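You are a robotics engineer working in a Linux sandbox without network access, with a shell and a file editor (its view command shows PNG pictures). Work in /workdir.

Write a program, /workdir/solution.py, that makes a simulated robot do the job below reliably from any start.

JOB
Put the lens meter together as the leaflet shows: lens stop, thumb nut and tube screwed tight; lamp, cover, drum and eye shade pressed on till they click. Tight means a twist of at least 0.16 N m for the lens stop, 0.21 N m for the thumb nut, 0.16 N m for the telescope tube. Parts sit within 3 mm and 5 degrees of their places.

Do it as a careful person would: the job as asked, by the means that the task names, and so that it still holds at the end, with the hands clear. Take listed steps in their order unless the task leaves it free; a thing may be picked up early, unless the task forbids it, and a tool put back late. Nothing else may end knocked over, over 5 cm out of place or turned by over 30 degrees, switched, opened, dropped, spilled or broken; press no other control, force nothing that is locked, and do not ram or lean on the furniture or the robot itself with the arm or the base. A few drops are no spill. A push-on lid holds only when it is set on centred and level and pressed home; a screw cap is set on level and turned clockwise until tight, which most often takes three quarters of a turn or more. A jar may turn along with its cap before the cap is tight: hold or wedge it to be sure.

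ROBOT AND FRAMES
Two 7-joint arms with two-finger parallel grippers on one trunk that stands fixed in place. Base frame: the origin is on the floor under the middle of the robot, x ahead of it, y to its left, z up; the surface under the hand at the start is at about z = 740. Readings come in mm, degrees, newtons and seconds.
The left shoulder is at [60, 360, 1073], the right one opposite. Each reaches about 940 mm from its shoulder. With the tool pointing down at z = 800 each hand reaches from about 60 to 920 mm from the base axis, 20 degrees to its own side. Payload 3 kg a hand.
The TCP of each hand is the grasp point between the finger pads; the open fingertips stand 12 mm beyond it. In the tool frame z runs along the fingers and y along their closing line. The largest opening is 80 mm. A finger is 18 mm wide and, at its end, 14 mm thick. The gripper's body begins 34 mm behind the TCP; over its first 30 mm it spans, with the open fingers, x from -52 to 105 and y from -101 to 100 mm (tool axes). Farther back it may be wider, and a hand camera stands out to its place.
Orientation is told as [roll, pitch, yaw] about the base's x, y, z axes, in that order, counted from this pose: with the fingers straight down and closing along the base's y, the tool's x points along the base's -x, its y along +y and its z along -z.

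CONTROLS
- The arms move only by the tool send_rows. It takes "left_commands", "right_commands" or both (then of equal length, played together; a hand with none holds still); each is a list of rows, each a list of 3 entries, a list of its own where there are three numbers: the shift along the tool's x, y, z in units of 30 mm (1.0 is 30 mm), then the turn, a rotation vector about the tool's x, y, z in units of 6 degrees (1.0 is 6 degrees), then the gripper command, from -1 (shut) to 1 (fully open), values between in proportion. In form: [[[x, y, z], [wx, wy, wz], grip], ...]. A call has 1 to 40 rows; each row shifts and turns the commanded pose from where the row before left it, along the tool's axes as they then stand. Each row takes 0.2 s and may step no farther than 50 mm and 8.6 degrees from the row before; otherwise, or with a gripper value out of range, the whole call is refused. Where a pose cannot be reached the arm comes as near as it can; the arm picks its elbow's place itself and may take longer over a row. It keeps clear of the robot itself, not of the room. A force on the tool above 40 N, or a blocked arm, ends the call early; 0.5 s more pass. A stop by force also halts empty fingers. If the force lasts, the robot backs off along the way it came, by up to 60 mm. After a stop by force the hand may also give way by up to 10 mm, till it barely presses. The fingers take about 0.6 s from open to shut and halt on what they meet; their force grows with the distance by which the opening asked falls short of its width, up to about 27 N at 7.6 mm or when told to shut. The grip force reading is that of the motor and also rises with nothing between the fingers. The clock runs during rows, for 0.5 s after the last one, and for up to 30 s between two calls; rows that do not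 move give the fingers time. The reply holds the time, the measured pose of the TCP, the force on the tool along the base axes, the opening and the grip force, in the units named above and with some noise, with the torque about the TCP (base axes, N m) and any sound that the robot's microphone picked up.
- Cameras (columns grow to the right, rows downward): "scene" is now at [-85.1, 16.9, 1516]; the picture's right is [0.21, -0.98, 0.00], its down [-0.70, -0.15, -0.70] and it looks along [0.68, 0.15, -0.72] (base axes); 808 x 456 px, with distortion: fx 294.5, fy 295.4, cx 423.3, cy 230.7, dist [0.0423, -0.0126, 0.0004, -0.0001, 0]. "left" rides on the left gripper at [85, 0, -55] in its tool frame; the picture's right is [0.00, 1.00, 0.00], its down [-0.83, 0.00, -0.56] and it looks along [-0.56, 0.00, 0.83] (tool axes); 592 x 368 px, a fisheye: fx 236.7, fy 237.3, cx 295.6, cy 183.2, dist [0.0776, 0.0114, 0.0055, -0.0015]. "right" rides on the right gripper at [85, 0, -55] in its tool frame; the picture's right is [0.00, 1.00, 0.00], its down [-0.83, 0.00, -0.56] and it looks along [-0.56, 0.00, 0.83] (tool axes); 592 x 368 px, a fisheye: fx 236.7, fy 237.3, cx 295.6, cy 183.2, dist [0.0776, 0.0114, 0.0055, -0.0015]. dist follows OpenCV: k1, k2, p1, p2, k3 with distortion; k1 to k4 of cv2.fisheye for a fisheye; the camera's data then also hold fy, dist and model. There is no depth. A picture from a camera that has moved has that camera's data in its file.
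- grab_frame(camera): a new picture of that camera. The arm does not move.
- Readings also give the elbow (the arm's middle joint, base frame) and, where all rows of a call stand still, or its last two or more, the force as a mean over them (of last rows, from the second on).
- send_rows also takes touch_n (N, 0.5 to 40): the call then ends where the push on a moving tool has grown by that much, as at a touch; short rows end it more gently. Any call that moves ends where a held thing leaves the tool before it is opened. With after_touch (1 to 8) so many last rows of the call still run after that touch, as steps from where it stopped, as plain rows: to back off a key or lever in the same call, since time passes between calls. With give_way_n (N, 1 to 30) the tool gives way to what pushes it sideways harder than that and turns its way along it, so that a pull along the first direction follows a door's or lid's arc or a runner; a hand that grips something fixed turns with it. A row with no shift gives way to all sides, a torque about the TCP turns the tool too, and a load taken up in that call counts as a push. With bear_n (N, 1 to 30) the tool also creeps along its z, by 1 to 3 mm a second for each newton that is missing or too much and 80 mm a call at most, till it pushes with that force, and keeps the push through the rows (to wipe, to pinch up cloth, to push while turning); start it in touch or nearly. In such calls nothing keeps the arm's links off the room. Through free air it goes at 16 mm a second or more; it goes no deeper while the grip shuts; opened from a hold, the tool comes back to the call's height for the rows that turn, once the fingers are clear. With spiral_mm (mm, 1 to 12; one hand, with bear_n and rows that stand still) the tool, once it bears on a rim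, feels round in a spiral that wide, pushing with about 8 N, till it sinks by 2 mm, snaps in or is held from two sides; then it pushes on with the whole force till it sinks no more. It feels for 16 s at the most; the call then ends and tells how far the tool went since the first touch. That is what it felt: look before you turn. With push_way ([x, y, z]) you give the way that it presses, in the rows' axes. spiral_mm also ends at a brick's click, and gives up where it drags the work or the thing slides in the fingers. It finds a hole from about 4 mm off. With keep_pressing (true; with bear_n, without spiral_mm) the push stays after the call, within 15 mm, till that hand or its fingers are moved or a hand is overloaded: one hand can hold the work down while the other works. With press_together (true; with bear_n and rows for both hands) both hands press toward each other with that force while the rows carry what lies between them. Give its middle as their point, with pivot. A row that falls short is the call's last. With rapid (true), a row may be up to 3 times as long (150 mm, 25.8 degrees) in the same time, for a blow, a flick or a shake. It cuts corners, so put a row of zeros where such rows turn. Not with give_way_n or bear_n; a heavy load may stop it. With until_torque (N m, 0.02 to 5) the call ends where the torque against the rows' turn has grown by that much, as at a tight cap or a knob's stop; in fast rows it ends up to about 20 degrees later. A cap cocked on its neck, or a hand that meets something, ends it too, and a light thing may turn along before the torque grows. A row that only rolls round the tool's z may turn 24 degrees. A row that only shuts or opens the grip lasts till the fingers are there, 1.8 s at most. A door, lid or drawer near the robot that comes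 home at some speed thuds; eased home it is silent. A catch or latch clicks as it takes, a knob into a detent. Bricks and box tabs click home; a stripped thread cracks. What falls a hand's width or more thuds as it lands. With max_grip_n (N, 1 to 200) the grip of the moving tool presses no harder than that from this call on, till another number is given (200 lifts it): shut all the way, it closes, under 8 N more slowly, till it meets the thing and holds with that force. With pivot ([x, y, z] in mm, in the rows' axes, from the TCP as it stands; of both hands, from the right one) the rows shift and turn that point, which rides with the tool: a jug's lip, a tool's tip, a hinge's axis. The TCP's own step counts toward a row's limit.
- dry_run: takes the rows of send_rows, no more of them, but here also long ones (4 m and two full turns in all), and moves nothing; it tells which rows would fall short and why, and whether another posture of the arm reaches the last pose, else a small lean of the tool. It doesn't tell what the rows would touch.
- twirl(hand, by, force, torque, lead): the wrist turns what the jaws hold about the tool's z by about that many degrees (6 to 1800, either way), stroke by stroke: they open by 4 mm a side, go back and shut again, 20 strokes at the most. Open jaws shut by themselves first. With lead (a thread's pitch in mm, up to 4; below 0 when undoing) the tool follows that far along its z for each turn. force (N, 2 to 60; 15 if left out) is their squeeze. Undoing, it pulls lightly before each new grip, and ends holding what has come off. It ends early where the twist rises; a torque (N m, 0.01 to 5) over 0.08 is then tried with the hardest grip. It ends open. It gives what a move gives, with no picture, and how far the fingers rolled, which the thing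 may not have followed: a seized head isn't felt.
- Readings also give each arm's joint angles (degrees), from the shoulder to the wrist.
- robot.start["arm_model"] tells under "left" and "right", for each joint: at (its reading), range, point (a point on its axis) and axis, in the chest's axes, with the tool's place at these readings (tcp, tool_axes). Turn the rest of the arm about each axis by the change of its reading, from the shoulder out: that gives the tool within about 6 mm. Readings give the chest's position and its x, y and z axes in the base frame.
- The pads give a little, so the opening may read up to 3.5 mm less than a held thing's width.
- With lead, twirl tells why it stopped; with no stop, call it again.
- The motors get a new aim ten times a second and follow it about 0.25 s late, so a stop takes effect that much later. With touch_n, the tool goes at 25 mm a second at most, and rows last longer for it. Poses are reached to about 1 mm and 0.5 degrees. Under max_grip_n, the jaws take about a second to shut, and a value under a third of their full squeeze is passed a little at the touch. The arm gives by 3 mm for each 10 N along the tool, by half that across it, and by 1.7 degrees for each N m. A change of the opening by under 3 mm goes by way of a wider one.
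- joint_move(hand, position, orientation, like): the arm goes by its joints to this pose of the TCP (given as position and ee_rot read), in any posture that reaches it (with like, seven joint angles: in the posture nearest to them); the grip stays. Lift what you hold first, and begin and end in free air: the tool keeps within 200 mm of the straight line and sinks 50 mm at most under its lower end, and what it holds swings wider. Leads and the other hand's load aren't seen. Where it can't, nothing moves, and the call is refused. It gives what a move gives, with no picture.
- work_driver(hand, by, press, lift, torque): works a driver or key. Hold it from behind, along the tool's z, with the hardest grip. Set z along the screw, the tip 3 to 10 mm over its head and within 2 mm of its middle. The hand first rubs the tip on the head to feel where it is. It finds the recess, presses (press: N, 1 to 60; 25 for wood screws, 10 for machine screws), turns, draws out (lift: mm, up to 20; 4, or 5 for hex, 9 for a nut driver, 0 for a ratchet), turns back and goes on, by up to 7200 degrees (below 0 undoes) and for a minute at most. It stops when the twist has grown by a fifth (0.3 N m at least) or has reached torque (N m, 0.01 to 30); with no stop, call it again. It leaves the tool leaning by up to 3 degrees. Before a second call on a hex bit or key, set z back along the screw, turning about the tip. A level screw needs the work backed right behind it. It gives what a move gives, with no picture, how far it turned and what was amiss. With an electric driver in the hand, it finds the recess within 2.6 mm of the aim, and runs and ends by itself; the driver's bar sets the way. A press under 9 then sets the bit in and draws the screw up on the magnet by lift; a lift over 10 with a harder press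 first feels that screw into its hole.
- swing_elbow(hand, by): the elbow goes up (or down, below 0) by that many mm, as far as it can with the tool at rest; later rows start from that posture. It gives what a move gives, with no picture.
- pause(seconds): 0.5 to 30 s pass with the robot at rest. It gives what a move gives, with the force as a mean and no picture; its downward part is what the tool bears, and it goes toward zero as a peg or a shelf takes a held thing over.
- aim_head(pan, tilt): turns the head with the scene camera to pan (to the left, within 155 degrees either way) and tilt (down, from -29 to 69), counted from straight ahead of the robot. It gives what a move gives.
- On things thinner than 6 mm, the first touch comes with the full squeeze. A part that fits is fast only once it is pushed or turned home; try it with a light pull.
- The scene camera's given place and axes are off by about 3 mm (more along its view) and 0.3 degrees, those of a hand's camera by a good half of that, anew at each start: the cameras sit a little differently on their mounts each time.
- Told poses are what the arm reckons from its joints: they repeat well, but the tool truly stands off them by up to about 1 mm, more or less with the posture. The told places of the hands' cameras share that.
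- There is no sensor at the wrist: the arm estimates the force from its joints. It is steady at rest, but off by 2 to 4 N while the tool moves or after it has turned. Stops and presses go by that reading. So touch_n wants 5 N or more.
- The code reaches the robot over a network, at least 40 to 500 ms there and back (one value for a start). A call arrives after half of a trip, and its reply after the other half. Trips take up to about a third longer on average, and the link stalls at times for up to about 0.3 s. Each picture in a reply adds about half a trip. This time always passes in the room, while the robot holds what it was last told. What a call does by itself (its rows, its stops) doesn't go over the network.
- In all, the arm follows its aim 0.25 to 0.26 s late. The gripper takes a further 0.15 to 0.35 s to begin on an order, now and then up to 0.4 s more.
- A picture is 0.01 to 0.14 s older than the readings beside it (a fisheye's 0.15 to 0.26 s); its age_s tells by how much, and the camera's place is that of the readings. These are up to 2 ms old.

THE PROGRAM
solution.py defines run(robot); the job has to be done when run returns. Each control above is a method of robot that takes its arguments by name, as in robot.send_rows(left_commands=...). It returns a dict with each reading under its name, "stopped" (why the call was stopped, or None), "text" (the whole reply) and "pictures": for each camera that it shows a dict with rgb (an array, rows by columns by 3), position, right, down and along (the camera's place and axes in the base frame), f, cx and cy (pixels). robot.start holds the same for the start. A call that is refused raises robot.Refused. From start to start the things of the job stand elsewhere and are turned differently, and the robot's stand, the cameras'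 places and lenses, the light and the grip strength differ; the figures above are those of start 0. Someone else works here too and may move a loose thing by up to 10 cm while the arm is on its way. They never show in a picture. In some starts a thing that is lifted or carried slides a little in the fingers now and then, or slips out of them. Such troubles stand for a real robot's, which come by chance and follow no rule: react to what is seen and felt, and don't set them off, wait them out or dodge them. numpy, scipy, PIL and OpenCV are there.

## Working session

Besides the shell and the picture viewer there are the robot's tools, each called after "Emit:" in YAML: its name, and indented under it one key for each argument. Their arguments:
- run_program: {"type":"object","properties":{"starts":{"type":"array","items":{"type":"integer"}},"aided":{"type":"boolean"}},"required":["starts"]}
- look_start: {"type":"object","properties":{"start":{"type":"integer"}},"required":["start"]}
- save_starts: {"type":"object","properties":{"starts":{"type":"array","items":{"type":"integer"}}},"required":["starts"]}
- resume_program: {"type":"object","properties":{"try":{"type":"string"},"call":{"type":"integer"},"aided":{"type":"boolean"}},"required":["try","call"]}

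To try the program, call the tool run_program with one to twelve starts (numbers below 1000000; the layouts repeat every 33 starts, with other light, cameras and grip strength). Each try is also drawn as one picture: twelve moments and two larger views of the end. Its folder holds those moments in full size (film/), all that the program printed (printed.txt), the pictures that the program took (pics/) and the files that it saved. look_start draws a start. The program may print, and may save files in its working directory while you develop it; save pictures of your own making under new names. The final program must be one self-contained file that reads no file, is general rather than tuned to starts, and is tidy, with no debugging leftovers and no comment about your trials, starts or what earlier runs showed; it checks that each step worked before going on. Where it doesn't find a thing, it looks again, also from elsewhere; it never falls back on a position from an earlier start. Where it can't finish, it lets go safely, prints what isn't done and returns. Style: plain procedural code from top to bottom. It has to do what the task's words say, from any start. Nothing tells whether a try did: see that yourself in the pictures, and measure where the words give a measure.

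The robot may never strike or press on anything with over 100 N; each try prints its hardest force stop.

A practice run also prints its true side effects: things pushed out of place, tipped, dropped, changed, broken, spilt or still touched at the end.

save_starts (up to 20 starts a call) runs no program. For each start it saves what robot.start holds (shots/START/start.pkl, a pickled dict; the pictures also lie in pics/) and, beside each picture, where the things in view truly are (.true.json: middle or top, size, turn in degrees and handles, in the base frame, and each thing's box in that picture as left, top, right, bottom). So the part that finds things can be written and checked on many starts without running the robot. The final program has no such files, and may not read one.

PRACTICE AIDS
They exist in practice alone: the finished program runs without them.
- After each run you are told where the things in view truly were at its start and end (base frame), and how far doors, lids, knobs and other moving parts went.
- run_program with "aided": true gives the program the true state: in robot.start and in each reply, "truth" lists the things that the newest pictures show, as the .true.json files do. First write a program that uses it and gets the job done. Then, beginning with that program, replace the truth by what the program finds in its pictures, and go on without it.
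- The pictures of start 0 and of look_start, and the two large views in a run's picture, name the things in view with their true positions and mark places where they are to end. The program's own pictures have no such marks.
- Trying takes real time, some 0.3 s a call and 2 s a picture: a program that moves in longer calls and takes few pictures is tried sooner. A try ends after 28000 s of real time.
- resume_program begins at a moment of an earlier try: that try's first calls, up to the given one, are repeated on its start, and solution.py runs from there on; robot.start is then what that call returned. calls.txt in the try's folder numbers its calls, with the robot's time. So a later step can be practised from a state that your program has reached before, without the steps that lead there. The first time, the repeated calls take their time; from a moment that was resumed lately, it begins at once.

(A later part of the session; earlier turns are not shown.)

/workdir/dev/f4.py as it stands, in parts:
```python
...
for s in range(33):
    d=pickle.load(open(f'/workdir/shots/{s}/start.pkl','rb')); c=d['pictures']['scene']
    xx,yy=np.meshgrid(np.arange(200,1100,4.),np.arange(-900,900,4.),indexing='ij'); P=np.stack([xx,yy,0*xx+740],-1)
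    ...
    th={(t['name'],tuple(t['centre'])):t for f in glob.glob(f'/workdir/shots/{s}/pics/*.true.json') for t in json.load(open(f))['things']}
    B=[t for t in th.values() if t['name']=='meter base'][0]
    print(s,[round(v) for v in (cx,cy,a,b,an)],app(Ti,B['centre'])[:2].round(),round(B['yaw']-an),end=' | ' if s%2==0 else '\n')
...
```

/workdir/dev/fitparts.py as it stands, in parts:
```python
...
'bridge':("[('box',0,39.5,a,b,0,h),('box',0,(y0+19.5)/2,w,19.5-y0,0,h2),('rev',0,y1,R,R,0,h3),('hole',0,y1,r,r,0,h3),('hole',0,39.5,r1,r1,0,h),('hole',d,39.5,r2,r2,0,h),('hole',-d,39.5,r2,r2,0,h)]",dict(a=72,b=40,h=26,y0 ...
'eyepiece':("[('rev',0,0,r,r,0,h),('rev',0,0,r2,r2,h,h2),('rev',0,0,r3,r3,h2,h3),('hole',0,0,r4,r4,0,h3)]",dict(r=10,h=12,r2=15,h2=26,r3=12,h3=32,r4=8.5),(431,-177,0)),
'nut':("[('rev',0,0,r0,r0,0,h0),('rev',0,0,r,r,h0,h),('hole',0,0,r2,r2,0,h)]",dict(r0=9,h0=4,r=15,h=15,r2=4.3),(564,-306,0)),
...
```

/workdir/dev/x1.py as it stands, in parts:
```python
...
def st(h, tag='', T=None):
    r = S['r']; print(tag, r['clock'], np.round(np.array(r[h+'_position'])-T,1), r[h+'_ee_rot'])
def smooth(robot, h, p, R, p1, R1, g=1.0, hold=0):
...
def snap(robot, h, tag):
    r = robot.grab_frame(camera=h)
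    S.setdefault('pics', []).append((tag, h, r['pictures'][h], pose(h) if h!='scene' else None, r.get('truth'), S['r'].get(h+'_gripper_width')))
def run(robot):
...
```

View /workdir/tmp/a.png

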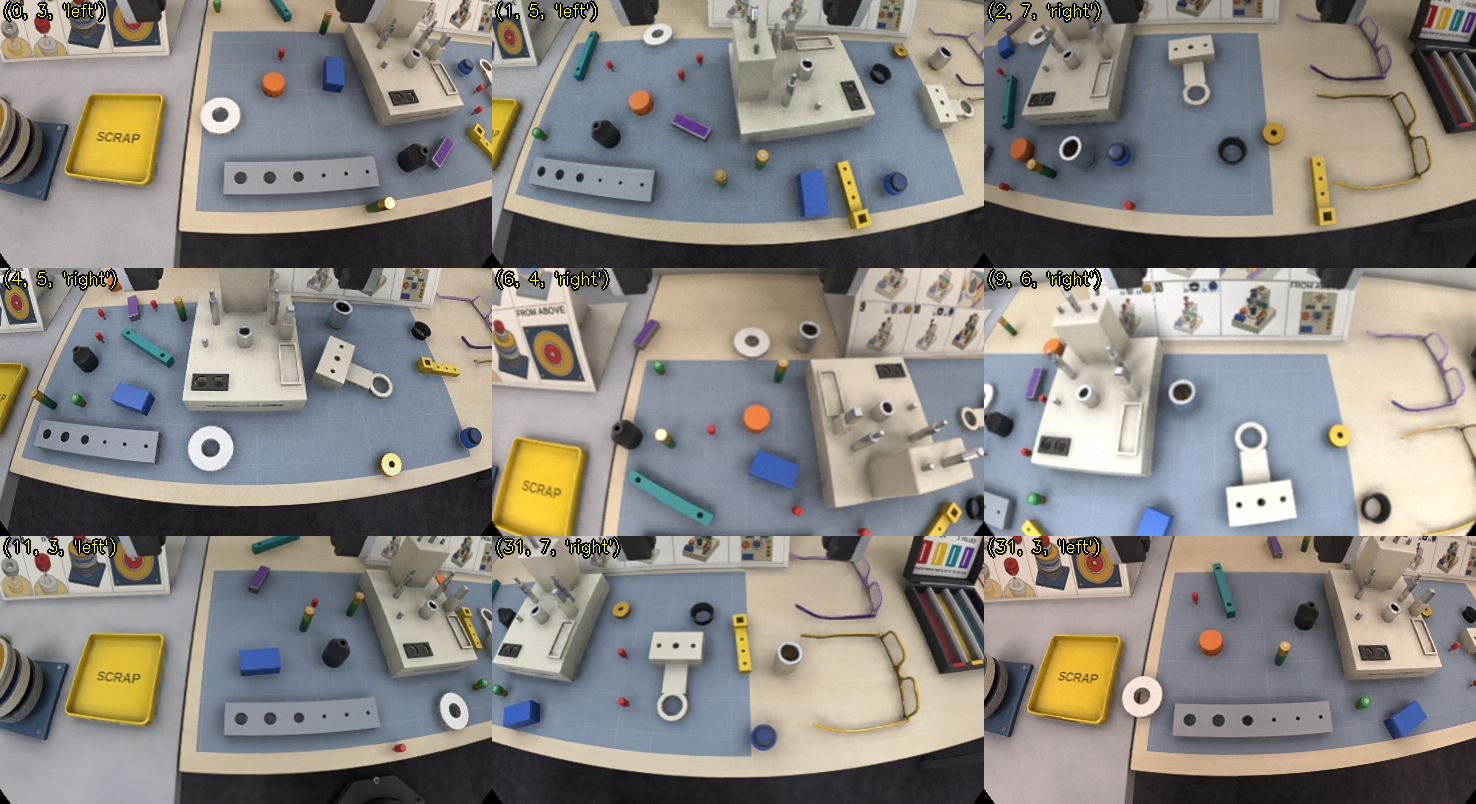

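```bash
cd /workdir; mkdir -p src; cat > src/a_model.py <<'EOF'
"""Put the hand lens meter together as its leaflet shows.

Lengths are in mm and angles in degrees; a pose is a 4 x 4 matrix.
"""
import cv2
import numpy as np
from scipy.spatial.transform import Rotation

# ---------------------------------------------------------------- shapes

# A solid is (form, x, y, a, b, bottom, top, paint). A "box" is a by b wide and
# a "cone" has radius a below and b above; "slot" and "bore" are their hollows.
SHAPES = {
    "base": [
        ("box", 0, 0, 152, 186, 1, 40, "cream"),
        ("box", -43, -69, 47, 23, 40, 43, "black"),
        ("bore", -54, -69, 7.5, 7.5, 10, 43, None),
        ("bore", -32, -69, 7.5, 7.5, 10, 43, None),
        ("box", 0, 71, 66, 38, 40, 124, "cream"),
        ("cone", 0, 71, 4, 4, 124, 166, None),
        ("cone", -24, 71, 3, 3, 124, 136, None),
        ("cone", 24, 71, 3, 3, 124, 136, None),
        ("cone", 0, -7, 11, 11, 40, 65, None),
        ("bore", 0, -7, 6.4, 6.4, 45, 65, "black"),
        ("cone", -42, 30, 5.5, 5.5, 40, 88, None),
        ("cone", 42, 30, 5.5, 5.5, 40, 88, None),
        ("cone", -42, 30, 3, 3, 88, 102, None),
        ("cone", 42, 30, 3, 3, 88, 102, None),
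        ("box", 58, 5, 15.6, 15.6, 40, 72, "cream"),
        ("box", 58, 5, 10, 10, 72, 96, None),
        ("cone", -54, -11, 4, 4, 40, 51, None),
        ("box", 58, -42, 25.6, 63.6, 40, 45, "cream"),
        ("slot", 58, -42, 19.2, 57.2, 40, 45, None),
    ],
    "lamp": [("cone", 0, 0, 8, 8, 13, 24, "green"), ("cone", 0, 0, 6, 6, 0, 13, "brass")],
    "battery": [("cone", 0, 0, 7, 7, 0, 31, "green"), ("cone", 0, 0, 7, 7, 31, 48, "brass")],
    "wheel": [("cone", 0, 0, 28, 28, 0, 12, "white"), ("bore", 0, 0, 11.6, 11.6, 0, 12, None)],
    "cover": [("box", 0, 0, 53.2, 29.2, 0, 22.8, "blue")],
    "drum": [("cone", 0, 0, 16.5, 16.5, 0, 20, "orange")],
    "stop": [
        ("cone", 0, 0, 16.6, 16.6, 0, 29, "black"),
        ("cone", 0, 0, 16.6, 7, 29, 45, "black"),
    ],
    "table": [
        ("box", 0, 0, 112, 14, 0, 18, "teal"),
        ("bore", -42, 0, 3.5, 3.5, 0, 18, None),
        ("bore", 42, 0, 3.5, 3.5, 0, 18, None),
    ],
    "pad": [("box", 0, 0, 18, 56, 0, 14, None), ("box", 0, 0, 15, 53, 14, 14.6, "purple")],
    "arm": [
        ("box", 0, 0, 20, 20, 0, 20, "yellow"),
        ("box", 0, -43, 16, 66, 0, 12, "yellow"),
        ("slot", 0, 0, 10.8, 10.8, 0, 20, None),
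        ("bore", 0, -28, 2.4, 2.4, 0, 12, None),
        ("bore", 0, -47, 2.4, 2.4, 0, 12, None),
        ("bore", 0, -66, 2.4, 2.4, 0, 12, None),
    ],
    "pin": [("cone", 0, 0, 5, 5, 11.5, 25.6, "red"), ("cone", 0, 0, 2, 2, 0, 11.5, None)],
    "bridge": [
        ("box", 0, 0, 72, 42, 0, 26, "cream"),
        ("box", 0, -41.5, 32, 41, 0, 10, "cream"),
        ("cone", 0, -78, 20, 20, 0, 10, "cream"),
        ("bore", 0, -78, 13.4, 13.4, 0, 10, None),
        ("bore", 0, 0, 4.7, 4.7, 0, 26, None),
        ("bore", -24, 0, 3.4, 3.4, 0, 26, None),
        ("bore", 24, 0, 3.4, 3.4, 0, 26, None),
    ],
    "tube": [
        ("cone", 0, 0, 16, 16, 9, 45, "steel"),
        ("cone", 0, 0, 12.5, 12.5, 0, 9, "brass"),
        ("bore", 0, 0, 11, 11, 0, 45, "black"),
    ],
    "nut": [
        ("cone", 0, 0, 15, 15, 5, 15, "brass"),
        ("cone", 0, 0, 8, 8, 0, 5, "brass"),
        ("bore", 0, 0, 4.3, 4.3, 0, 15, None),
    ],
    "eyepiece": [
        ("cone", 0, 0, 14.8, 14.8, 13.5, 26, "blue"),
        ("cone", 0, 0, 10, 10, 0, 13.5, "steel"),
        ("cone", 0, 0, 12, 12, 26, 32, "black"),
        ("bore", 0, 0, 8.3, 8.3, 31.9, 32, None),
    ],
    "shade": [
        ("cone", 0, 0, 15.8, 15.8, 0, 7, "black"),
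        ("cone", 0, 0, 15.8, 19, 7, 15, "black"),
        ("bore", 0, 0, 12.5, 17, 7, 15, "black"),
        ("bore", 0, 0, 12.5, 12.5, 0, 7, "black"),
    ],
}

# What is known so far: the robot, its last readings and where things are.
NOW = {}

# ---------------------------------------------------------------- poses

DOWN = np.diag([-1.0, 1.0, -1.0, 1.0])


def shift(x=0.0, y=0.0, z=0.0):
    pose = np.eye(4)
    pose[:3, 3] = x, y, z
    return pose


def turn(x=0.0, y=0.0, z=0.0):
    pose = np.eye(4)
    pose[:3, :3] = cv2.Rodrigues(np.radians([x, y, z]))[0]
    return pose


def inverse(pose):
    return np.linalg.inv(pose)


def carry(pose, points):
    return np.asarray(points, float) @ pose[:3, :3].T + pose[:3, 3]


def unit(vectors):
    return vectors / (np.linalg.norm(vectors, axis=-1, keepdims=True) + 1e-12)


def turn_of(pose):
    return Rotation.from_matrix(pose[:3, :3]).as_rotvec(degrees=True)


def apart(a, b):
    """Distance and angle between two poses."""
    return np.linalg.norm(a[:3, 3] - b[:3, 3]), np.linalg.norm(turn_of(inverse(a) @ b))


def hollow(solid):
    return solid[0] in ("bore", "slot")


def square(solid):
    return solid[0] in ("box", "slot")


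EOF
cat > src/b_fit.py <<'EOF'
# ---------------------------------------------------------------- cameras


def make_view(name, picture, width):
    """A picture, its camera's told pose and the finger opening at that time."""
    told = shift(*picture["position"])
    u, _, v = np.linalg.svd(np.array([picture["right"], picture["down"], picture["along"]]).T)
    told[:3, :3] = u @ v
    return dict(picture, name=name, told=told, width=width, rgb=np.float32(picture["rgb"]))


def eye_pose(view):
    return view["told"] @ NOW["camera fix"][view["name"]]


def tool_in(view):
    return view["told"] @ inverse(NOW["mount"][view["name"]])


def to_pixels(view, points):
    x, y, z = np.moveaxis(carry(inverse(eye_pose(view)), points), -1, 0)
    k = view["dist"]
    r = np.hypot(x, y) + 1e-9
    if view["model"] == "fisheye":
        t = np.minimum(np.arctan2(r, z), 1.7)
        bent = t * np.polyval([k[3], k[2], k[1], k[0], 1], t * t)
    else:
        t = np.minimum(r / np.maximum(z, 1e-3), 2.0)
        bent = t * np.polyval([k[4], k[1], k[0], 1], t * t)
    return np.stack([x * bent / r * view["f"] + view["cx"], y * bent / r * view["fy"] + view["cy"]], -1)


def to_rays(view, pixels):
    """Directions of a hand camera's pixels in the base frame."""
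    flat = (np.asarray(pixels, float) - [view["cx"], view["cy"]]) / [view["f"], view["fy"]]
    k = view["dist"]
    known = np.linspace(0, 1.7, 600)
    t = np.interp(np.linalg.norm(flat, axis=-1, keepdims=True),
                  known * np.polyval([k[3], k[2], k[1], k[0], 1], known ** 2), known)
    return np.concatenate([unit(flat) * np.sin(t), np.cos(t)], -1) @ eye_pose(view)[:3, :3].T


def in_picture(view, pixels):
    height, width = view["rgb"].shape[:2]
    u, v = pixels[..., 0], pixels[..., 1]
    inside = (u > 3) & (u < width - 4) & (v > 3) & (v < height - 4)
    return inside & (np.hypot(u - view["cx"], v - view["cy"]) < 0.485 * width)


def sample(image, pixels, how=cv2.INTER_LINEAR):
    pixels = np.float32(pixels)
    return cv2.remap(image, pixels[..., 0], pixels[..., 1], how)


# ---------------------------------------------------------------- what a shape looks like


def span(solid, eye, rays):
    """Distances at which rays from the eye enter and leave a solid."""
    _, x, y, a, b, bottom, top, _ = solid
    skin = 0.03 if hollow(solid) else -0.03
    start = eye - [x, y, (bottom + top) / 2]
    rays = rays + 1e-9
    axes = [0, 1, 2] if square(solid) else [2]
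    half = np.array([a, b, top - bottom])[axes] / 2 + skin
    one, two = (-half - start[axes]) / rays[:, axes], (half - start[axes]) / rays[:, axes]
    enter, leave = np.minimum(one, two).max(1), np.maximum(one, two).min(1)
    if square(solid):
        return enter, leave
    growth = (b - a) / (top - bottom) * rays[:, 2]
    radius = (a + b) / 2 + skin + (b - a) / (top - bottom) * start[2]
    qa = rays[:, 0] ** 2 + rays[:, 1] ** 2 - growth ** 2
    qb = rays[:, :2] @ start[:2] - radius * growth
    root = qb ** 2 - qa * (start[:2] @ start[:2] - radius ** 2)
    reach = np.sqrt(np.maximum(root, 0))
    near = np.where((qa < 0) & (growth < 0), -np.inf, (-qb - reach) / qa)
    far = np.where((qa < 0) & (growth > 0), np.inf, (-qb + reach) / qa)
    return np.maximum(enter, near), np.minimum(leave, far)


def cast(solids, pose, eye, rays):
    """For each ray: how far it gets into a shape's space, and which solid stops it."""
    eye, rays = carry(inverse(pose), eye), rays @ pose[:3, :3]
    spans = [span(solid, eye, rays) for solid in solids]
    holes = [i for i, solid in enumerate(solids) if hollow(solid)]
    depth, which = np.full(len(rays), np.inf), np.full(len(rays), -1)
    for i, (enter, leave) in enumerate(spans):
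        if i in holes or not np.any(enter < leave):
            continue
        met = np.full(len(rays), i)
        for j in holes:
            through = (spans[j][0] <= enter) & (enter < spans[j][1])
            enter, met = np.where(through, spans[j][1], enter), np.where(through, j, met)
        nearer = (enter < leave) & (enter > 0) & (enter < depth)
        depth, which = np.where(nearer, enter, depth), np.where(nearer, met, which)
    return depth, which


def line_points(start, end, step):
    start, end = np.array(start, float), np.array(end, float)
    count = max(1, int(np.linalg.norm(end - start) / step))
    along = (np.arange(count)[:, None] + 0.5) / count
    return np.c_[start + along * (end - start), np.tile(unit(end - start), (count, 1))]


def creases(solids, step):
    """Points along a shape's sharp edges, each followed by the edge's direction."""
    key = (tuple(solids), step)
    if key not in NOW["creases"]:
        found = []
        for solid in solids:
            _, x, y, a, b, bottom, top, _ = solid
            levels = [(b, top), (a, bottom)] if top - bottom > 1 else [(b, top)]
            if square(solid):
                corners = [(x + i * a / 2, y + j * b / 2) for i, j in ((-1, -1), (1, -1), (1, 1), (-1, 1))]
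                for one, two in zip(corners, corners[1:] + corners[:1]):
                    found += [line_points((*one, z), (*two, z), step) for _, z in levels]
                    if top - bottom > 5:
                        found.append(line_points((*one, bottom), (*one, top), step))
                continue
            for radius, z in levels:
                t = np.linspace(0, 2 * np.pi, max(8, int(6.3 * radius / step)), endpoint=False)
                found.append(np.c_[x + radius * np.cos(t), y + radius * np.sin(t), z + 0 * t,
                                   -np.sin(t), np.cos(t), 0 * t])
        NOW["creases"][key] = np.unique(np.vstack(found), axis=0)
    return NOW["creases"][key]


def flanks(solids, eye, step):
    """Like creases, for the lines where round solids turn away from the eye."""
    found = []
    for solid in solids:
        form, x, y, a, b, bottom, top, _ = solid
        east, north, up = eye - [x, y, bottom]
        lean = (a + (b - a) / (top - bottom) * up) / (np.hypot(east, north) + 1e-9)
        if form == "cone" and abs(lean) < 1:
            for side in (-1, 1):
                t = np.arctan2(north, east) + side * np.arccos(lean)
                found.append(line_points((x + a * np.cos(t), y + a * np.sin(t), bottom),
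                                         (x + b * np.cos(t), y + b * np.sin(t), top), step))
    return found


def own_hand(view):
    """The hand as far as it hides things from its own camera."""
    solids = [("box", 0, 0, 50, 206, -110, -33, None)]
    for side in (-1, 1):
        solids.append(("box", 0, side * (view["width"] / 2 + 7.5), 20, 17, -12, 13, None))
        solids.append(("box", 0, side * (view["width"] / 2 + 17), 23, 22, -35, -6, None))
    return solids, tool_in(view)


def unhidden(view, points, screens):
    """Which points the camera sees past the screens, a list of (solids, pose)."""
    eye = eye_pose(view)[:3, 3]
    distance = np.linalg.norm(points - eye, axis=1)
    seen = in_picture(view, to_pixels(view, points))
    for solids, pose in screens:
        if seen.any():
            seen[seen] = cast(solids, pose, eye, unit(points[seen] - eye))[0] > distance[seen] - 0.4
    return seen


def outline(view, solids, pose, screens):
    """The edge points of a shape that a view shows, their pixels and their normals there.

    The last result is the share of the edges that the screens leave in sight.
    """
    eye = carry(inverse(pose), eye_pose(view)[:3, 3])
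    step = float(np.clip(round(np.linalg.norm(eye) / 110), 1, 4))
    edges = np.vstack([creases(solids, step)] + flanks(solids, eye, step))
    distance = np.linalg.norm(edges[:, :3] - eye, axis=1)
    edges = edges[cast(solids, np.eye(4), eye, unit(edges[:, :3] - eye))[0] > distance - 0.4]
    seen = unhidden(view, carry(pose, edges[:, :3]), screens)
    edges = edges[seen]
    points = carry(pose, edges[:, :3])
    pixels = to_pixels(view, points)
    along = unit(to_pixels(view, carry(pose, edges[:, :3] + 0.1 * edges[:, 3:])) - pixels)
    return points, pixels, along[:, ::-1] * [-1, 1], seen.sum() / max(1, len(seen))


# ---------------------------------------------------------------- fitting shapes to pictures


def nearest_edges(view, pixels, normals, reach):
    """Offset along each normal to the picture's edge there, and that edge's strength from 0 to 1."""
    steps = np.arange(-reach - 1, reach + 1.1, 0.25)
    lines = pixels[:, None] + normals[:, None] * steps[:, None]
    sideways = (normals[:, ::-1] * [-1, 1])[:, None]
    colours = sum(sample(view["rgb"], lines + side * sideways, cv2.INTER_CUBIC) for side in (-1, 0, 1)) / 3
    change = np.linalg.norm(colours[:, 6:] - colours[:, :-6], axis=2)
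    before, middle, after = change[:, :-2], change[:, 1:-1], change[:, 2:]
    steps = steps[4:-4]
    merit = ((middle >= before) & (middle > after)) * middle * np.exp(-1.4 * (steps / reach) ** 2)
    at = np.arange(len(pixels)), merit.argmax(1)
    fine = 0.125 * (before[at] - after[at]) / (before[at] - 2 * middle[at] + after[at] - 1e-6)
    strength = np.clip((middle[at] - 9) / 30, 0, 1) * (merit[at] > 0)
    return steps[at[1]] + np.clip(fine, -0.2, 0.2), strength


def edge_pulls(view, solids, pose, screens, reach, frame):
    """Normal equations for the shift and turn, in the frame's axes, that lays a shape on its picture."""
    points, pixels, normals, _ = outline(view, solids, pose, screens)
    if not len(points):
        return np.zeros((6, 6)), np.zeros(6), np.zeros(0)
    offsets, strength = nearest_edges(view, pixels, normals, reach)
    slopes = np.stack([((to_pixels(view, points + 0.05 * axis) - pixels) * normals).sum(1) / 0.05
                       for axis in frame[:3, :3].T], 1)
    slopes = np.c_[slopes, np.radians(np.cross(carry(inverse(frame), points), slopes))]
    weights = strength / (1 + (offsets / max(0.4, 0.7 * reach - 0.9)) ** 2)
    weighted = slopes.T * weights
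    return weighted @ slopes, weighted @ offsets, np.minimum(1, 2 * strength) * (abs(offsets) < 0.9)


def fit(solids, pose, views, slack, reaches, frame=None, screens=()):
    """Lay a shape on the edges in the views; give its pose and the share of its edges found.

    slack tells how far it may shift along and turn about the axes of the frame.
    """
    frame = shift(*pose[:3, 3]) if frame is None else frame
    stiffness = np.diag(1 / np.maximum(slack, 1e-4) ** 2)
    moved, fitted, found = np.zeros(6), pose, []
    for reach in reaches:
        matrix, vector, found = stiffness.copy(), -stiffness @ moved, [np.zeros(1)]
        for view in views:
            pulls = edge_pulls(view, solids, fitted, [own_hand(view), *screens], reach, frame)
            matrix, vector, found = matrix + pulls[0], vector + pulls[1], found + [pulls[2]]
        moved += np.linalg.solve(matrix, vector)
        fitted = frame @ shift(*moved[:3]) @ turn(*moved[3:]) @ inverse(frame) @ pose
    return fitted, np.concatenate(found).mean()


EOF
cat > dev/env.py <<'EOF'
import glob, pickle, json, sys, os, time
for _f in sorted(glob.glob('/workdir/src/[a-z]_*.py')): exec(compile(open(_f).read(), _f, 'exec'))
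np.set_printoptions(precision=2, suppress=True, linewidth=170)
def grid(ims, n):
    h=max(i.shape[0] for i in ims); w=max(i.shape[1] for i in ims)
    ims=[cv2.copyMakeBorder(np.ascontiguousarray(i),0,h-i.shape[0],0,w-i.shape[1],cv2.BORDER_CONSTANT) for i in ims]
    while len(ims)%n: ims.append(np.zeros_like(ims[0]))
    return np.vstack([np.hstack(ims[i:i+n]) for i in range(0,len(ims),n)])
def lab(im,t):
    im=np.ascontiguousarray(im); cv2.putText(im,str(t),(3,14),0,0.45,(0,0,0),3); cv2.putText(im,str(t),(3,14),0,0.45,(0,255,255),1); return im
def rd(r,h):
    T=shift(*r[h+'_position']); T[:3,:3]=Rotation.from_euler('xyz',r[h+'_ee_rot'],degrees=True).as_matrix(); return T@DOWN
KIND={'meter base':'base','battery':'battery','axis wheel':'wheel','marker pad':'pad','lens table':'table','marker arm':'arm','marker pin':'pin','telescope bridge':'bridge','eyepiece':'eyepiece','battery cover':'cover','target lamp':'lamp','lens stop':'stop','power drum':'drum','thumb nut':'nut'}
def true_pose(t):
    k=KIND[t['name']]
    return k, shift(t['centre'][0],t['centre'][1],t['foot_top_z'][0])@turn(z=t['yaw'])@shift(0,{'arm':33,'bridge':38.5}.get(k,0))
def truths(s):
    th={(t['name'],tuple(t['centre'])):t for f in glob.glob(f'/workdir/shots/{s%33}/pics/*.true.json') for t in json.load(open(f))['things']}
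    return [true_pose(t) for t in th.values()]
def init(s):
    d=pickle.load(open(f'/workdir/shots/{s}/start.pkl','rb'))
    NOW.clear(); NOW.update({'camera fix':{n:np.eye(4) for n in('left','right','scene')},'creases':{}})
    vs=[make_view(n,p,80) for n,p in d['pictures'].items()]
    NOW['mount']={v['name']:inverse(rd(d,v['name']))@v['told'] for v in vs if v['name']!='scene'}
    return d,vs
def load8(s):
    return [dict(make_view(h,p,w),tag=t) for t,h,p,_,_,w in pickle.load(open(f'/workdir/runs/008_start{s}/pics.pkl','rb'))]
def draw(view,items,size=None,pad=8,screens=None,z=2):
    uvs=[outline(view,s,T,[own_hand(view)] if screens is None else screens)[1] for s,T in items]
    uv=np.vstack(uvs+[np.zeros((0,2))]); lo=np.zeros(2,int); hi=np.array(view['rgb'].shape[1::-1])
    if size and len(uv):
        lo=np.maximum(uv.min(0)-pad,0).astype(int); hi=(uv.max(0)+pad).astype(int)
    if size: z=size/max(hi-lo)
    im=cv2.resize(np.uint8(view['rgb'])[lo[1]:hi[1],lo[0]:hi[0],::-1],None,fx=z,fy=z,interpolation=cv2.INTER_CUBIC)
    for u in (uv-lo+0.5)*z-0.5: cv2.circle(im,tuple((u*16).astype(int)),9,(255,0,255),-1,cv2.LINE_AA,4)
    return np.ascontiguousarray(im[::-1,::-1])
S8=(0,1,2,4,6,9,11,31)
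EOF
cat > dev/t1.py <<'EOF'
from env import *
def calib(views,B,h):
    X=np.zeros(6)
    for reach in (7,5,3,2,1.5,1.5,1.5):
        n=len(views); H=np.zeros((12,12)); g=np.zeros(12); F=shift(*B[:3,3])
        for v in views:
            A,b,f=edge_pulls(v,SHAPES['base'],B,[own_hand(v)],reach,F)
            S=np.diag([0.3**2]*3+[0.03**2]*3); K=np.linalg.inv(np.eye(6)+A@S); A=K@A; b=K@b
            M=inverse(F)@eye_pose(v); R=M[:3,:3]; t=M[:3,3]; Ad=np.zeros((6,6)); Ad[:3,:3]=R; Ad[3:,3:]=R; Ad[:3,3:]=np.radians(np.cross(t,R.T).T)
            J=np.c_[np.eye(6),-Ad]; H+=J.T@A@J; g+=J.T@b
        P=np.diag(1/np.array([20,20,20,.01,.01,20,1.5,1.5,1.5,.15,.15,.15])**2); d=np.linalg.solve(H+P,g-P@np.r_[np.zeros(6),X]); X+=d[6:]
        B=F@shift(*d[:3])@turn(*d[3:6])@inverse(F)@B; NOW['camera fix'][h]=shift(*X[:3])@turn(*X[3:])
    return B,X,f.mean()
def pads(w): return [('box',0,s*(w/2+4),17.5,8,-7,12,None) for s in(-1,1)]
ims=[]
for s in S8:
    if s==6: continue
    init(s); V=load8(s); B0=[T for k,T in truths(s) if k=='base'][0]
    bv=[v for v in V if v['tag']=='base']; h=bv[0]['name']
    B,X,f=calib(bv+[v for v in V if v['tag']=='survey' and v['name']==h][:0],B0,h)
    pv=V[-1]; out=[]
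    for v in (pv,bv[1]):
        T=tool_in(v); m=np.zeros(3)
        for reach in (6,4,3,2,1.5,1.5):
            A,b,f2=edge_pulls(v,pads(v['width']),T@shift(*m),[],reach,T); m+=np.linalg.solve(A[:3,:3],b[:3])
        out+=[v['width'],m.copy(),round(f2.mean(),2)]
        if s<2: ims.append(draw(v,[(pads(v['width']),T@shift(*m))],650,screens=[]))
    print(s,h,B[:3,3]-B0[:3,3],X,round(f,2),(NOW['mount'][h]@NOW['camera fix'][h])[:3,3],*out)
cv2.imwrite('/workdir/tmp/a.png',grid(ims,2))
EOF
cd dev; time python3 t1.py
```

```text
0 left [ 1.35 -1.19 -0.03] [2.12 0.97 0.89 0.29 0.15 0.06] 0.82 [ 82.5    1.22 -54.61] 20.3 [-0.64 -0.97  0.93] 0.62 80.0 [-0.16 -0.85  0.81] 0.4
1 right [ 0.69 -0.16  1.46] [ 1.19  0.53  0.51  0.01 -0.11 -0.15] 0.87 [ 83.77   0.73 -55.28] 20.4 [ 0.13 -0.19 -0.13] 0.58 79.9 [ 0.51 -0.09 -0.19] 0.42
2 left [-1.03 -1.45 -2.91] [ 1.61 -0.88 -0.81  0.14  0.06 -0.  ] 0.82 [ 86.98   0.01 -54.73] 20.4 [-2.57 -1.    2.1 ] 0.43 79.9 [-1.4  -0.    1.42] 0.28
4 right [-0.1  -0.78  0.88] [1.19 1.34 1.38 0.18 0.24 0.16] 0.83 [ 83.52   0.19 -55.31] 20.2 [ 0.68 -0.69 -0.43] 0.63 80.0 [ 1.17 -0.64 -0.51] 0.39
9 right [ 0.36 -0.91  0.44] [0.62 0.19 0.38 0.23 0.13 0.1 ] 0.76 [ 85.23  -0.28 -55.29] 20.4 [ 0.31 -0.93  0.58] 0.59 79.9 [ 1.47 -0.83  0.18] 0.44
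11 left [ 1.29 -0.14 -1.59] [ 1.45 -1.28 -1.13  0.24  0.07  0.01] 0.81 [ 85.39   1.95 -55.02] 19.5 [-0.82  0.99  2.13] 0.61 80.1 [-0.29  0.89  2.  ] 0.43
31 right [ 0.59 -0.83 -1.77] [ 0.47  0.05  0.25  0.29 -0.08 -0.08] 0.76 [ 84.02  -0.59 -55.52] 19.8 [-0.67 -1.11  2.39] 0.62 80.0 [ 0.33 -0.86  1.96] 0.47
real	0m2.054s
user	0m2.106s
sys	0m0.115s
```

View /workdir/tmp/a.png

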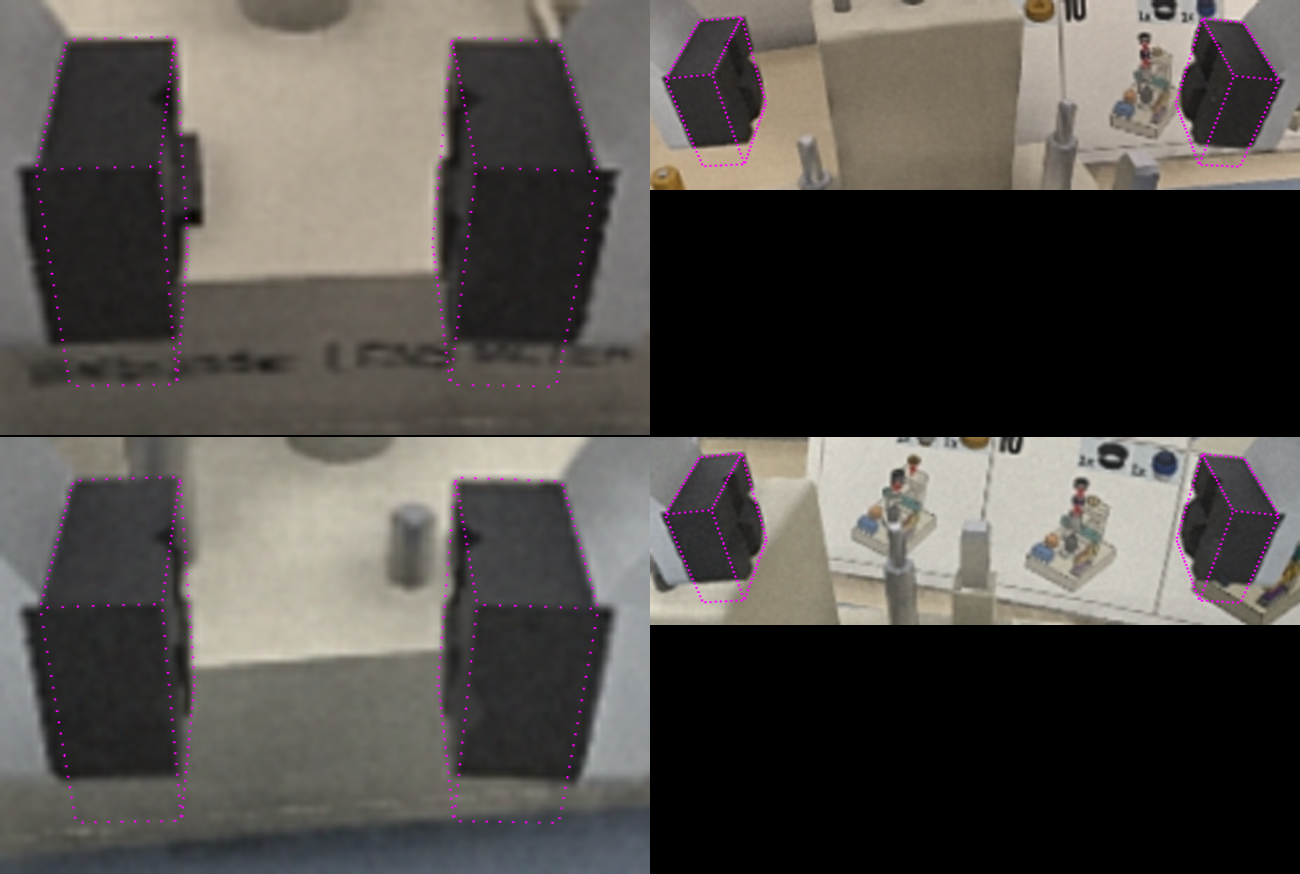

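```bash
cd /workdir/dev; sed -i '/^def pads/,$d' t1.py; cat > t2.py <<'EOF'
from t1 import *
import t1
def pads(w): return [('box',0,s*(w/2+4.1),17.5,8.2,-7,8.8,None) for s in(-1,1)]
for du in (0,-0.5):
  Xs=[];acc={};O=[];rs=[]
  for s in S8:
    if s==6: continue
    init(s); V=load8(s); B0=[T for k,T in truths(s) if k=='base'][0]
    for v in V: v['cx']+=du; v['cy']+=du
    bv=[v for v in V if v['tag']=='base']; h=bv[0]['name']
    B,X,f=calib(bv+[v for v in V if v['tag']=='survey' and v['name']==h],B0,h); Xs.append(np.r_[X,B[:3,3]-B0[:3,3]])
    for v in bv:
        Bv,f=fit(SHAPES['base'],B,[v],[2,2,2,.1,.1,.3],(2,1.5,1.5)); rs.append(np.r_[(Bv-B)[:3,3],turn_of(Bv@inverse(B)),f])
        for i,so in enumerate(SHAPES['base']):
            A,b,_=edge_pulls(v,[so],Bv,[own_hand(v),(SHAPES['base'],Bv)],1.5,Bv); a=acc.setdefault(i,[0,0]); a[0]+=A[:3,:3]; a[1]+=b[:3]
    out=[]
    for v in (V[-1],bv[1]):
        T=tool_in(v); m=np.zeros(3)
        for reach in (6,4,3,2,1.5,1.5):
            A,b,f2=edge_pulls(v,pads(v['width']),T@shift(*m),[],reach,T); m+=np.linalg.solve(A[:3,:3],b[:3])
        out+=list(m)
    O.append(out)
  print(du,np.mean(Xs,0),np.std(Xs,0)); print(' perview',np.mean(rs,0),np.std(rs,0)); print(' pads',np.mean(O,0),np.std(O,0))
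print(np.c_[Xs,O])
for i,(A,b) in acc.items(): print(i,SHAPES['base'][i][:3],np.linalg.solve(A+np.eye(3),b),end='; ')
EOF
python3 t2.py
```

```text
0 [ 1.39  0.44 -0.27  0.16  0.03  0.01  0.37 -0.8   0.04] [0.38 0.8  1.02 0.07 0.17 0.13 0.77 0.5  1.24]
 perview [ 0.11  0.03  0.1   0.   -0.02 -0.01  0.83] [0.14 0.13 0.19 0.04 0.04 0.02 0.04]
 pads [-1.03 -0.5   1.17 -0.24 -0.34  0.65] [0.83 0.69 1.13 0.88 0.6  0.83]
-0.5 [ 1.19  0.33 -0.26  0.24 -0.04  0.    0.38 -0.77  0.1 ] [0.4  0.84 0.99 0.07 0.17 0.12 0.77 0.49 1.27]
 perview [ 0.1  -0.01  0.08  0.01 -0.03 -0.    0.82] [0.14 0.13 0.18 0.05 0.04 0.02 0.04]
 pads [-1.04 -0.61  1.22 -0.27 -0.42  0.66] [0.8  0.68 1.16 0.8  0.6  0.83]
[[ 2.01  0.94  0.74  0.36  0.06  0.06  1.32 -1.18  0.11 -1.68 -1.05  1.38 -0.94 -1.01  1.04]
 [ 1.15  0.84  0.27  0.13 -0.23 -0.13  0.68 -0.07  1.74 -1.03 -0.24  0.07 -0.43 -0.2  -0.22]
 [ 1.15 -0.73 -1.34  0.17  0.06 -0.13 -1.09 -1.51 -2.31 -0.24 -1.45  3.15  0.67 -0.24  1.42]
 [ 1.25  1.54  0.81  0.22  0.11  0.2  -0.21 -0.76  1.48  0.16 -0.69 -0.68  0.24 -0.68 -0.83]
 [ 0.56  0.06  0.25  0.29  0.04  0.03  0.31 -0.96  0.56 -0.53 -0.88  1.02  0.78 -0.87  0.43]
 [ 1.   -0.92 -1.96  0.23  0.05 -0.12  1.21 -0.1  -0.37 -2.05  0.84  1.69 -1.52  0.88  1.48]
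 [ 1.19  0.55 -0.62  0.3  -0.37  0.11  0.47 -0.8  -0.52 -1.87 -0.79  1.9  -0.72 -0.81  1.3 ]]
0 ('box', 0, 0) [-0.02  0.02 -0.03]; 1 ('box', -43, -69) [ 0.   -0.04 -0.04]; 2 ('bore', -54, -69) [-0.05 -0.06 -0.2 ]; 3 ('bore', -32, -69) [-0.03 -0.1  -0.15]; 4 ('box', 0, 71) [-0.05 -0.02 -0.  ]; 5 ('cone', 0, 71) [-0.01  0.04  0.  ]; 6 ('cone', -24, 71) [ 0.02 -0.   -0.  ]; 7 ('cone', 24, 71) [-0.01  0.04  0.07]; 8 ('cone', 0, -7) [-0.    0.03  0.26]; 9 ('bore', 0, -7) [ 0.04 -0.03  0.1 ]; 10 ('cone', -42, 30) [0.08 0.04 0.08]; 11 ('cone', 42, 30) [-0.02 -0.    0.  ]; 12 ('cone', -42, 30) [0.05 0.02 0.2 ]; 13 ('cone', 42, 30) [ 0.01 -0.04  0.32]; 14 ('box', 58, 5) [0.01 0.03 0.03]; 15 ('box', 58, 5) [-0.   -0.01  0.04]; 16 ('cone', -54, -11) [0.02 0.05 0.16]; 17 ('box', 58, -42) [ 0.05 -0.05 -0.05]; 18 ('slot', 58, -42) [-0.   -0.07  0.05]; 
```

```bash
cd /workdir/dev
cat > t3.py <<'EOF'
from env import *
PADS=[('box',0,s*44.1,17.5,8.2,-7,8.8,None) for s in(-1,1)]
def cal(views):
    h=views[0]['name']; m=np.zeros(3); M=NOW['mount'][h]
    for reach in (7,5,4,3,2,1.5,1.5):
        P=[edge_pulls(v,PADS,tool_in(v),[],reach,tool_in(v)) for v in views]
        m+=np.linalg.solve(sum(p[0] for p in P)[:3,:3]+np.eye(3),sum(p[1] for p in P)[:3]); NOW['camera fix'][h]=inverse(M)@shift(*-m)@M
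    return m,np.mean([p[2].mean() for p in P]),(M@NOW['camera fix'][h])[:3,3]
O=[];C={}
MAT={0:(676,146),1:(640,42),6:(582,-364),9:(724,4),11:(484,248),4:(630,-114),31:(585,-95),2:(628,92)}
for s in range(33):
    d,vs=init(s); vs=[v for v in vs if v['name']!='scene']
    for v in vs: m,f,p=cal([v]); O.append(np.r_[m,f,p])
    if s in S8:
        V=[v for v in load8(s) if v['tag']=='survey']
        for h in ('left','right'):
            W=[v for v in V if v['name']==h]
            if len(W)>2:
                r=[]
                for v in W: NOW['camera fix'][h]=np.eye(4); r.append(cal([v])[0])
                if s<5: print(s,h,np.std(r,0))
        vs=V
    tr=truths(s); B=[T for k,T in tr if k=='base'][0]
    for v in vs:
        L=np.log(cv2.GaussianBlur(v['rgb'],(0,0),0.7)+10)
        g=np.stack(np.meshgrid(np.arange(-120,60,10.),np.arange(-250,250,10.),[0.]),-1).reshape(-1,3)+B[:3,3]
        g=g[unhidden(v,g,[own_hand(v),(SHAPES['base'],B)])]
        if len(g)<100: continue
        ms=sample(L,to_pixels(v,g)[None])[0]; mat=np.median(ms,0); C.setdefault('_matabs',[]).append(mat[None]); C.setdefault('_mat',[]).append(ms[::20]-mat)
        if s in MAT:
            g=np.array([[x,y,740.] for x,y in [(-170,y) for y in range(-300,300,20)]+[(x,-365) for x in range(-150,150,20)]+[(220,y) for y in range(100,330,20)]])+[*MAT[s],0]
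            g=g[unhidden(v,g,[own_hand(v),(SHAPES['base'],B)])]
            if len(g): C.setdefault('_wood',[]).append(sample(L,to_pixels(v,g)[None])[0]-mat)
        for k,T in tr:
            sc=[own_hand(v)]+([(SHAPES['base'],B)] if k!='base' else [])
            eye=eye_pose(v)[:3,3]
            if np.linalg.norm(eye-T[:3,3])>430 or outline(v,SHAPES[k],T,sc)[3]<0.8: continue
            T,f=fit(SHAPES[k],T,[v],[3,3,0,0,0,1],(3,2),screens=sc[1:])
            uv=outline(v,SHAPES[k],T,sc)[1]; lo=uv.min(0).astype(int)-2; hi=uv.max(0).astype(int)+3
            px=np.stack(np.meshgrid(np.arange(lo[0],hi[0]),np.arange(lo[1],hi[1])),-1); w=cast(SHAPES[k],T,eye,to_rays(v,px.reshape(-1,2)))[1].reshape(px.shape[:2])
            for i,so in enumerate(SHAPES[k]):
                mk=cv2.erode(np.uint8(w==i),np.ones((3,3)))>0
                if mk.sum()>2 and (so[7] or k=='pad'):
                    q=px[mk]; q=q[np.random.randint(len(q),size=40)]; C.setdefault(f'{so[7]}/{k}',[]).append(L[q[:,1],q[:,0]]-mat)
O=np.array(O); print(np.median(O,0),O.std(0),O[:,3].min())
for k in sorted(C):
    x=np.vstack(C[k]); f=np.c_[x.mean(1),x[:,0]-x[:,1],x[:,2]-x[:,:2].mean(1)]
    print(k.ljust(16),len(C[k]),*np.percentile(f,[3,50,97],axis=0).T)
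pickle.dump(C,open('/workdir/tmp/col.pkl','wb'))
EOF
time python3 t3.py
```

```text
0 left [0.14 0.07 0.07]
1 left [0.25 0.2  0.55]
2 left [1.04 0.38 0.42]
4 right [0.03 0.02 0.03]
[  0.62  -0.15   0.92   0.51  84.34   0.35 -56.28] [1.57 1.05 1.51 0.11 1.32 0.84 1.5 ] 0.16890215873718262
None/pad         21 [-0.82 -0.56 -0.24] [-0.03  0.01  0.18] [-0.34  0.01  0.05]
_mat             90 [-0.61 -0.    0.48] [-0.18 -0.    0.15] [-0.27  0.    0.15]
_matabs          90 [4.64 4.9  5.08] [-0.12 -0.09 -0.02] [0.08 0.14 0.19]
_wood            40 [-0.51  0.32  0.46] [0.08 0.16 0.21] [-0.42 -0.32 -0.13]
black/base       53 [-1.44 -0.71 -0.31] [0.07 0.1  0.15] [-0.25 -0.16 -0.09]
black/eyepiece   26 [-1.14 -0.73 -0.43] [-0.09  0.01  0.06] [-0.01  0.13  0.31]
black/stop       68 [-1.46 -1.01 -0.53] [-0.02  0.05  0.11] [-0.15 -0.05  0.04]
blue/cover       30 [-0.95 -0.19 -0.02] [-0.39 -0.27 -0.16] [0.4  0.57 0.68]
blue/eyepiece    25 [-0.81 -0.54 -0.32] [-0.43 -0.28 -0.11] [0.36 0.57 0.72]
brass/battery    61 [-0.67 -0.02  0.52] [0.06 0.23 0.34] [-1.   -0.66 -0.26]
brass/lamp       13 [-1.05 -0.77 -0.37] [-0.07  0.09  0.33] [-1.07 -0.45 -0.07]
brass/nut        2 [-0.57 -0.19  0.13] [0.27 0.31 0.36] [-1.24 -1.13 -0.92]
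cream/base       107 [-0.29  0.13  0.5 ] [0.1  0.12 0.14] [-0.32 -0.25 -0.2 ]
cream/bridge     114 [-0.2   0.43  0.57] [0.08 0.11 0.13] [-0.25 -0.22 -0.17]
green/battery    58 [-1.18 -0.85 -0.39] [-0.55 -0.31 -0.01] [-0.42 -0.13 -0.02]
green/lamp       31 [-0.83 -0.17  0.22] [-0.68 -0.35 -0.14] [-0.37 -0.26 -0.17]
orange/drum      25 [-0.75 -0.06  0.09] [0.54 0.62 0.69] [-1.17 -0.98 -0.73]
purple/pad       22 [-0.44 -0.31 -0.13] [0.3  0.48 0.61] [0.18 0.35 0.46]
red/pin          100 [-0.87 -0.41 -0.07] [0.59 0.95 1.21] [-0.74 -0.56 -0.35]
steel/eyepiece   3 [-0.61 -0.53 -0.32] [-0.07 -0.03 -0.01] [0.04 0.07 0.15]
teal/table       23 [-1.02 -0.2   0.04] [-0.77 -0.54 -0.35] [0.07 0.21 0.34]
white/wheel      28 [-0.02  0.55  0.64] [0.07 0.09 0.11] [-0.17 -0.15 -0.12]
yellow/arm       62 [-0.65  0.08  0.27] [0.16 0.23 0.28] [-1.39 -1.06 -0.78]
real	0m5.668s
user	0m5.802s
sys	0m0.068s
```

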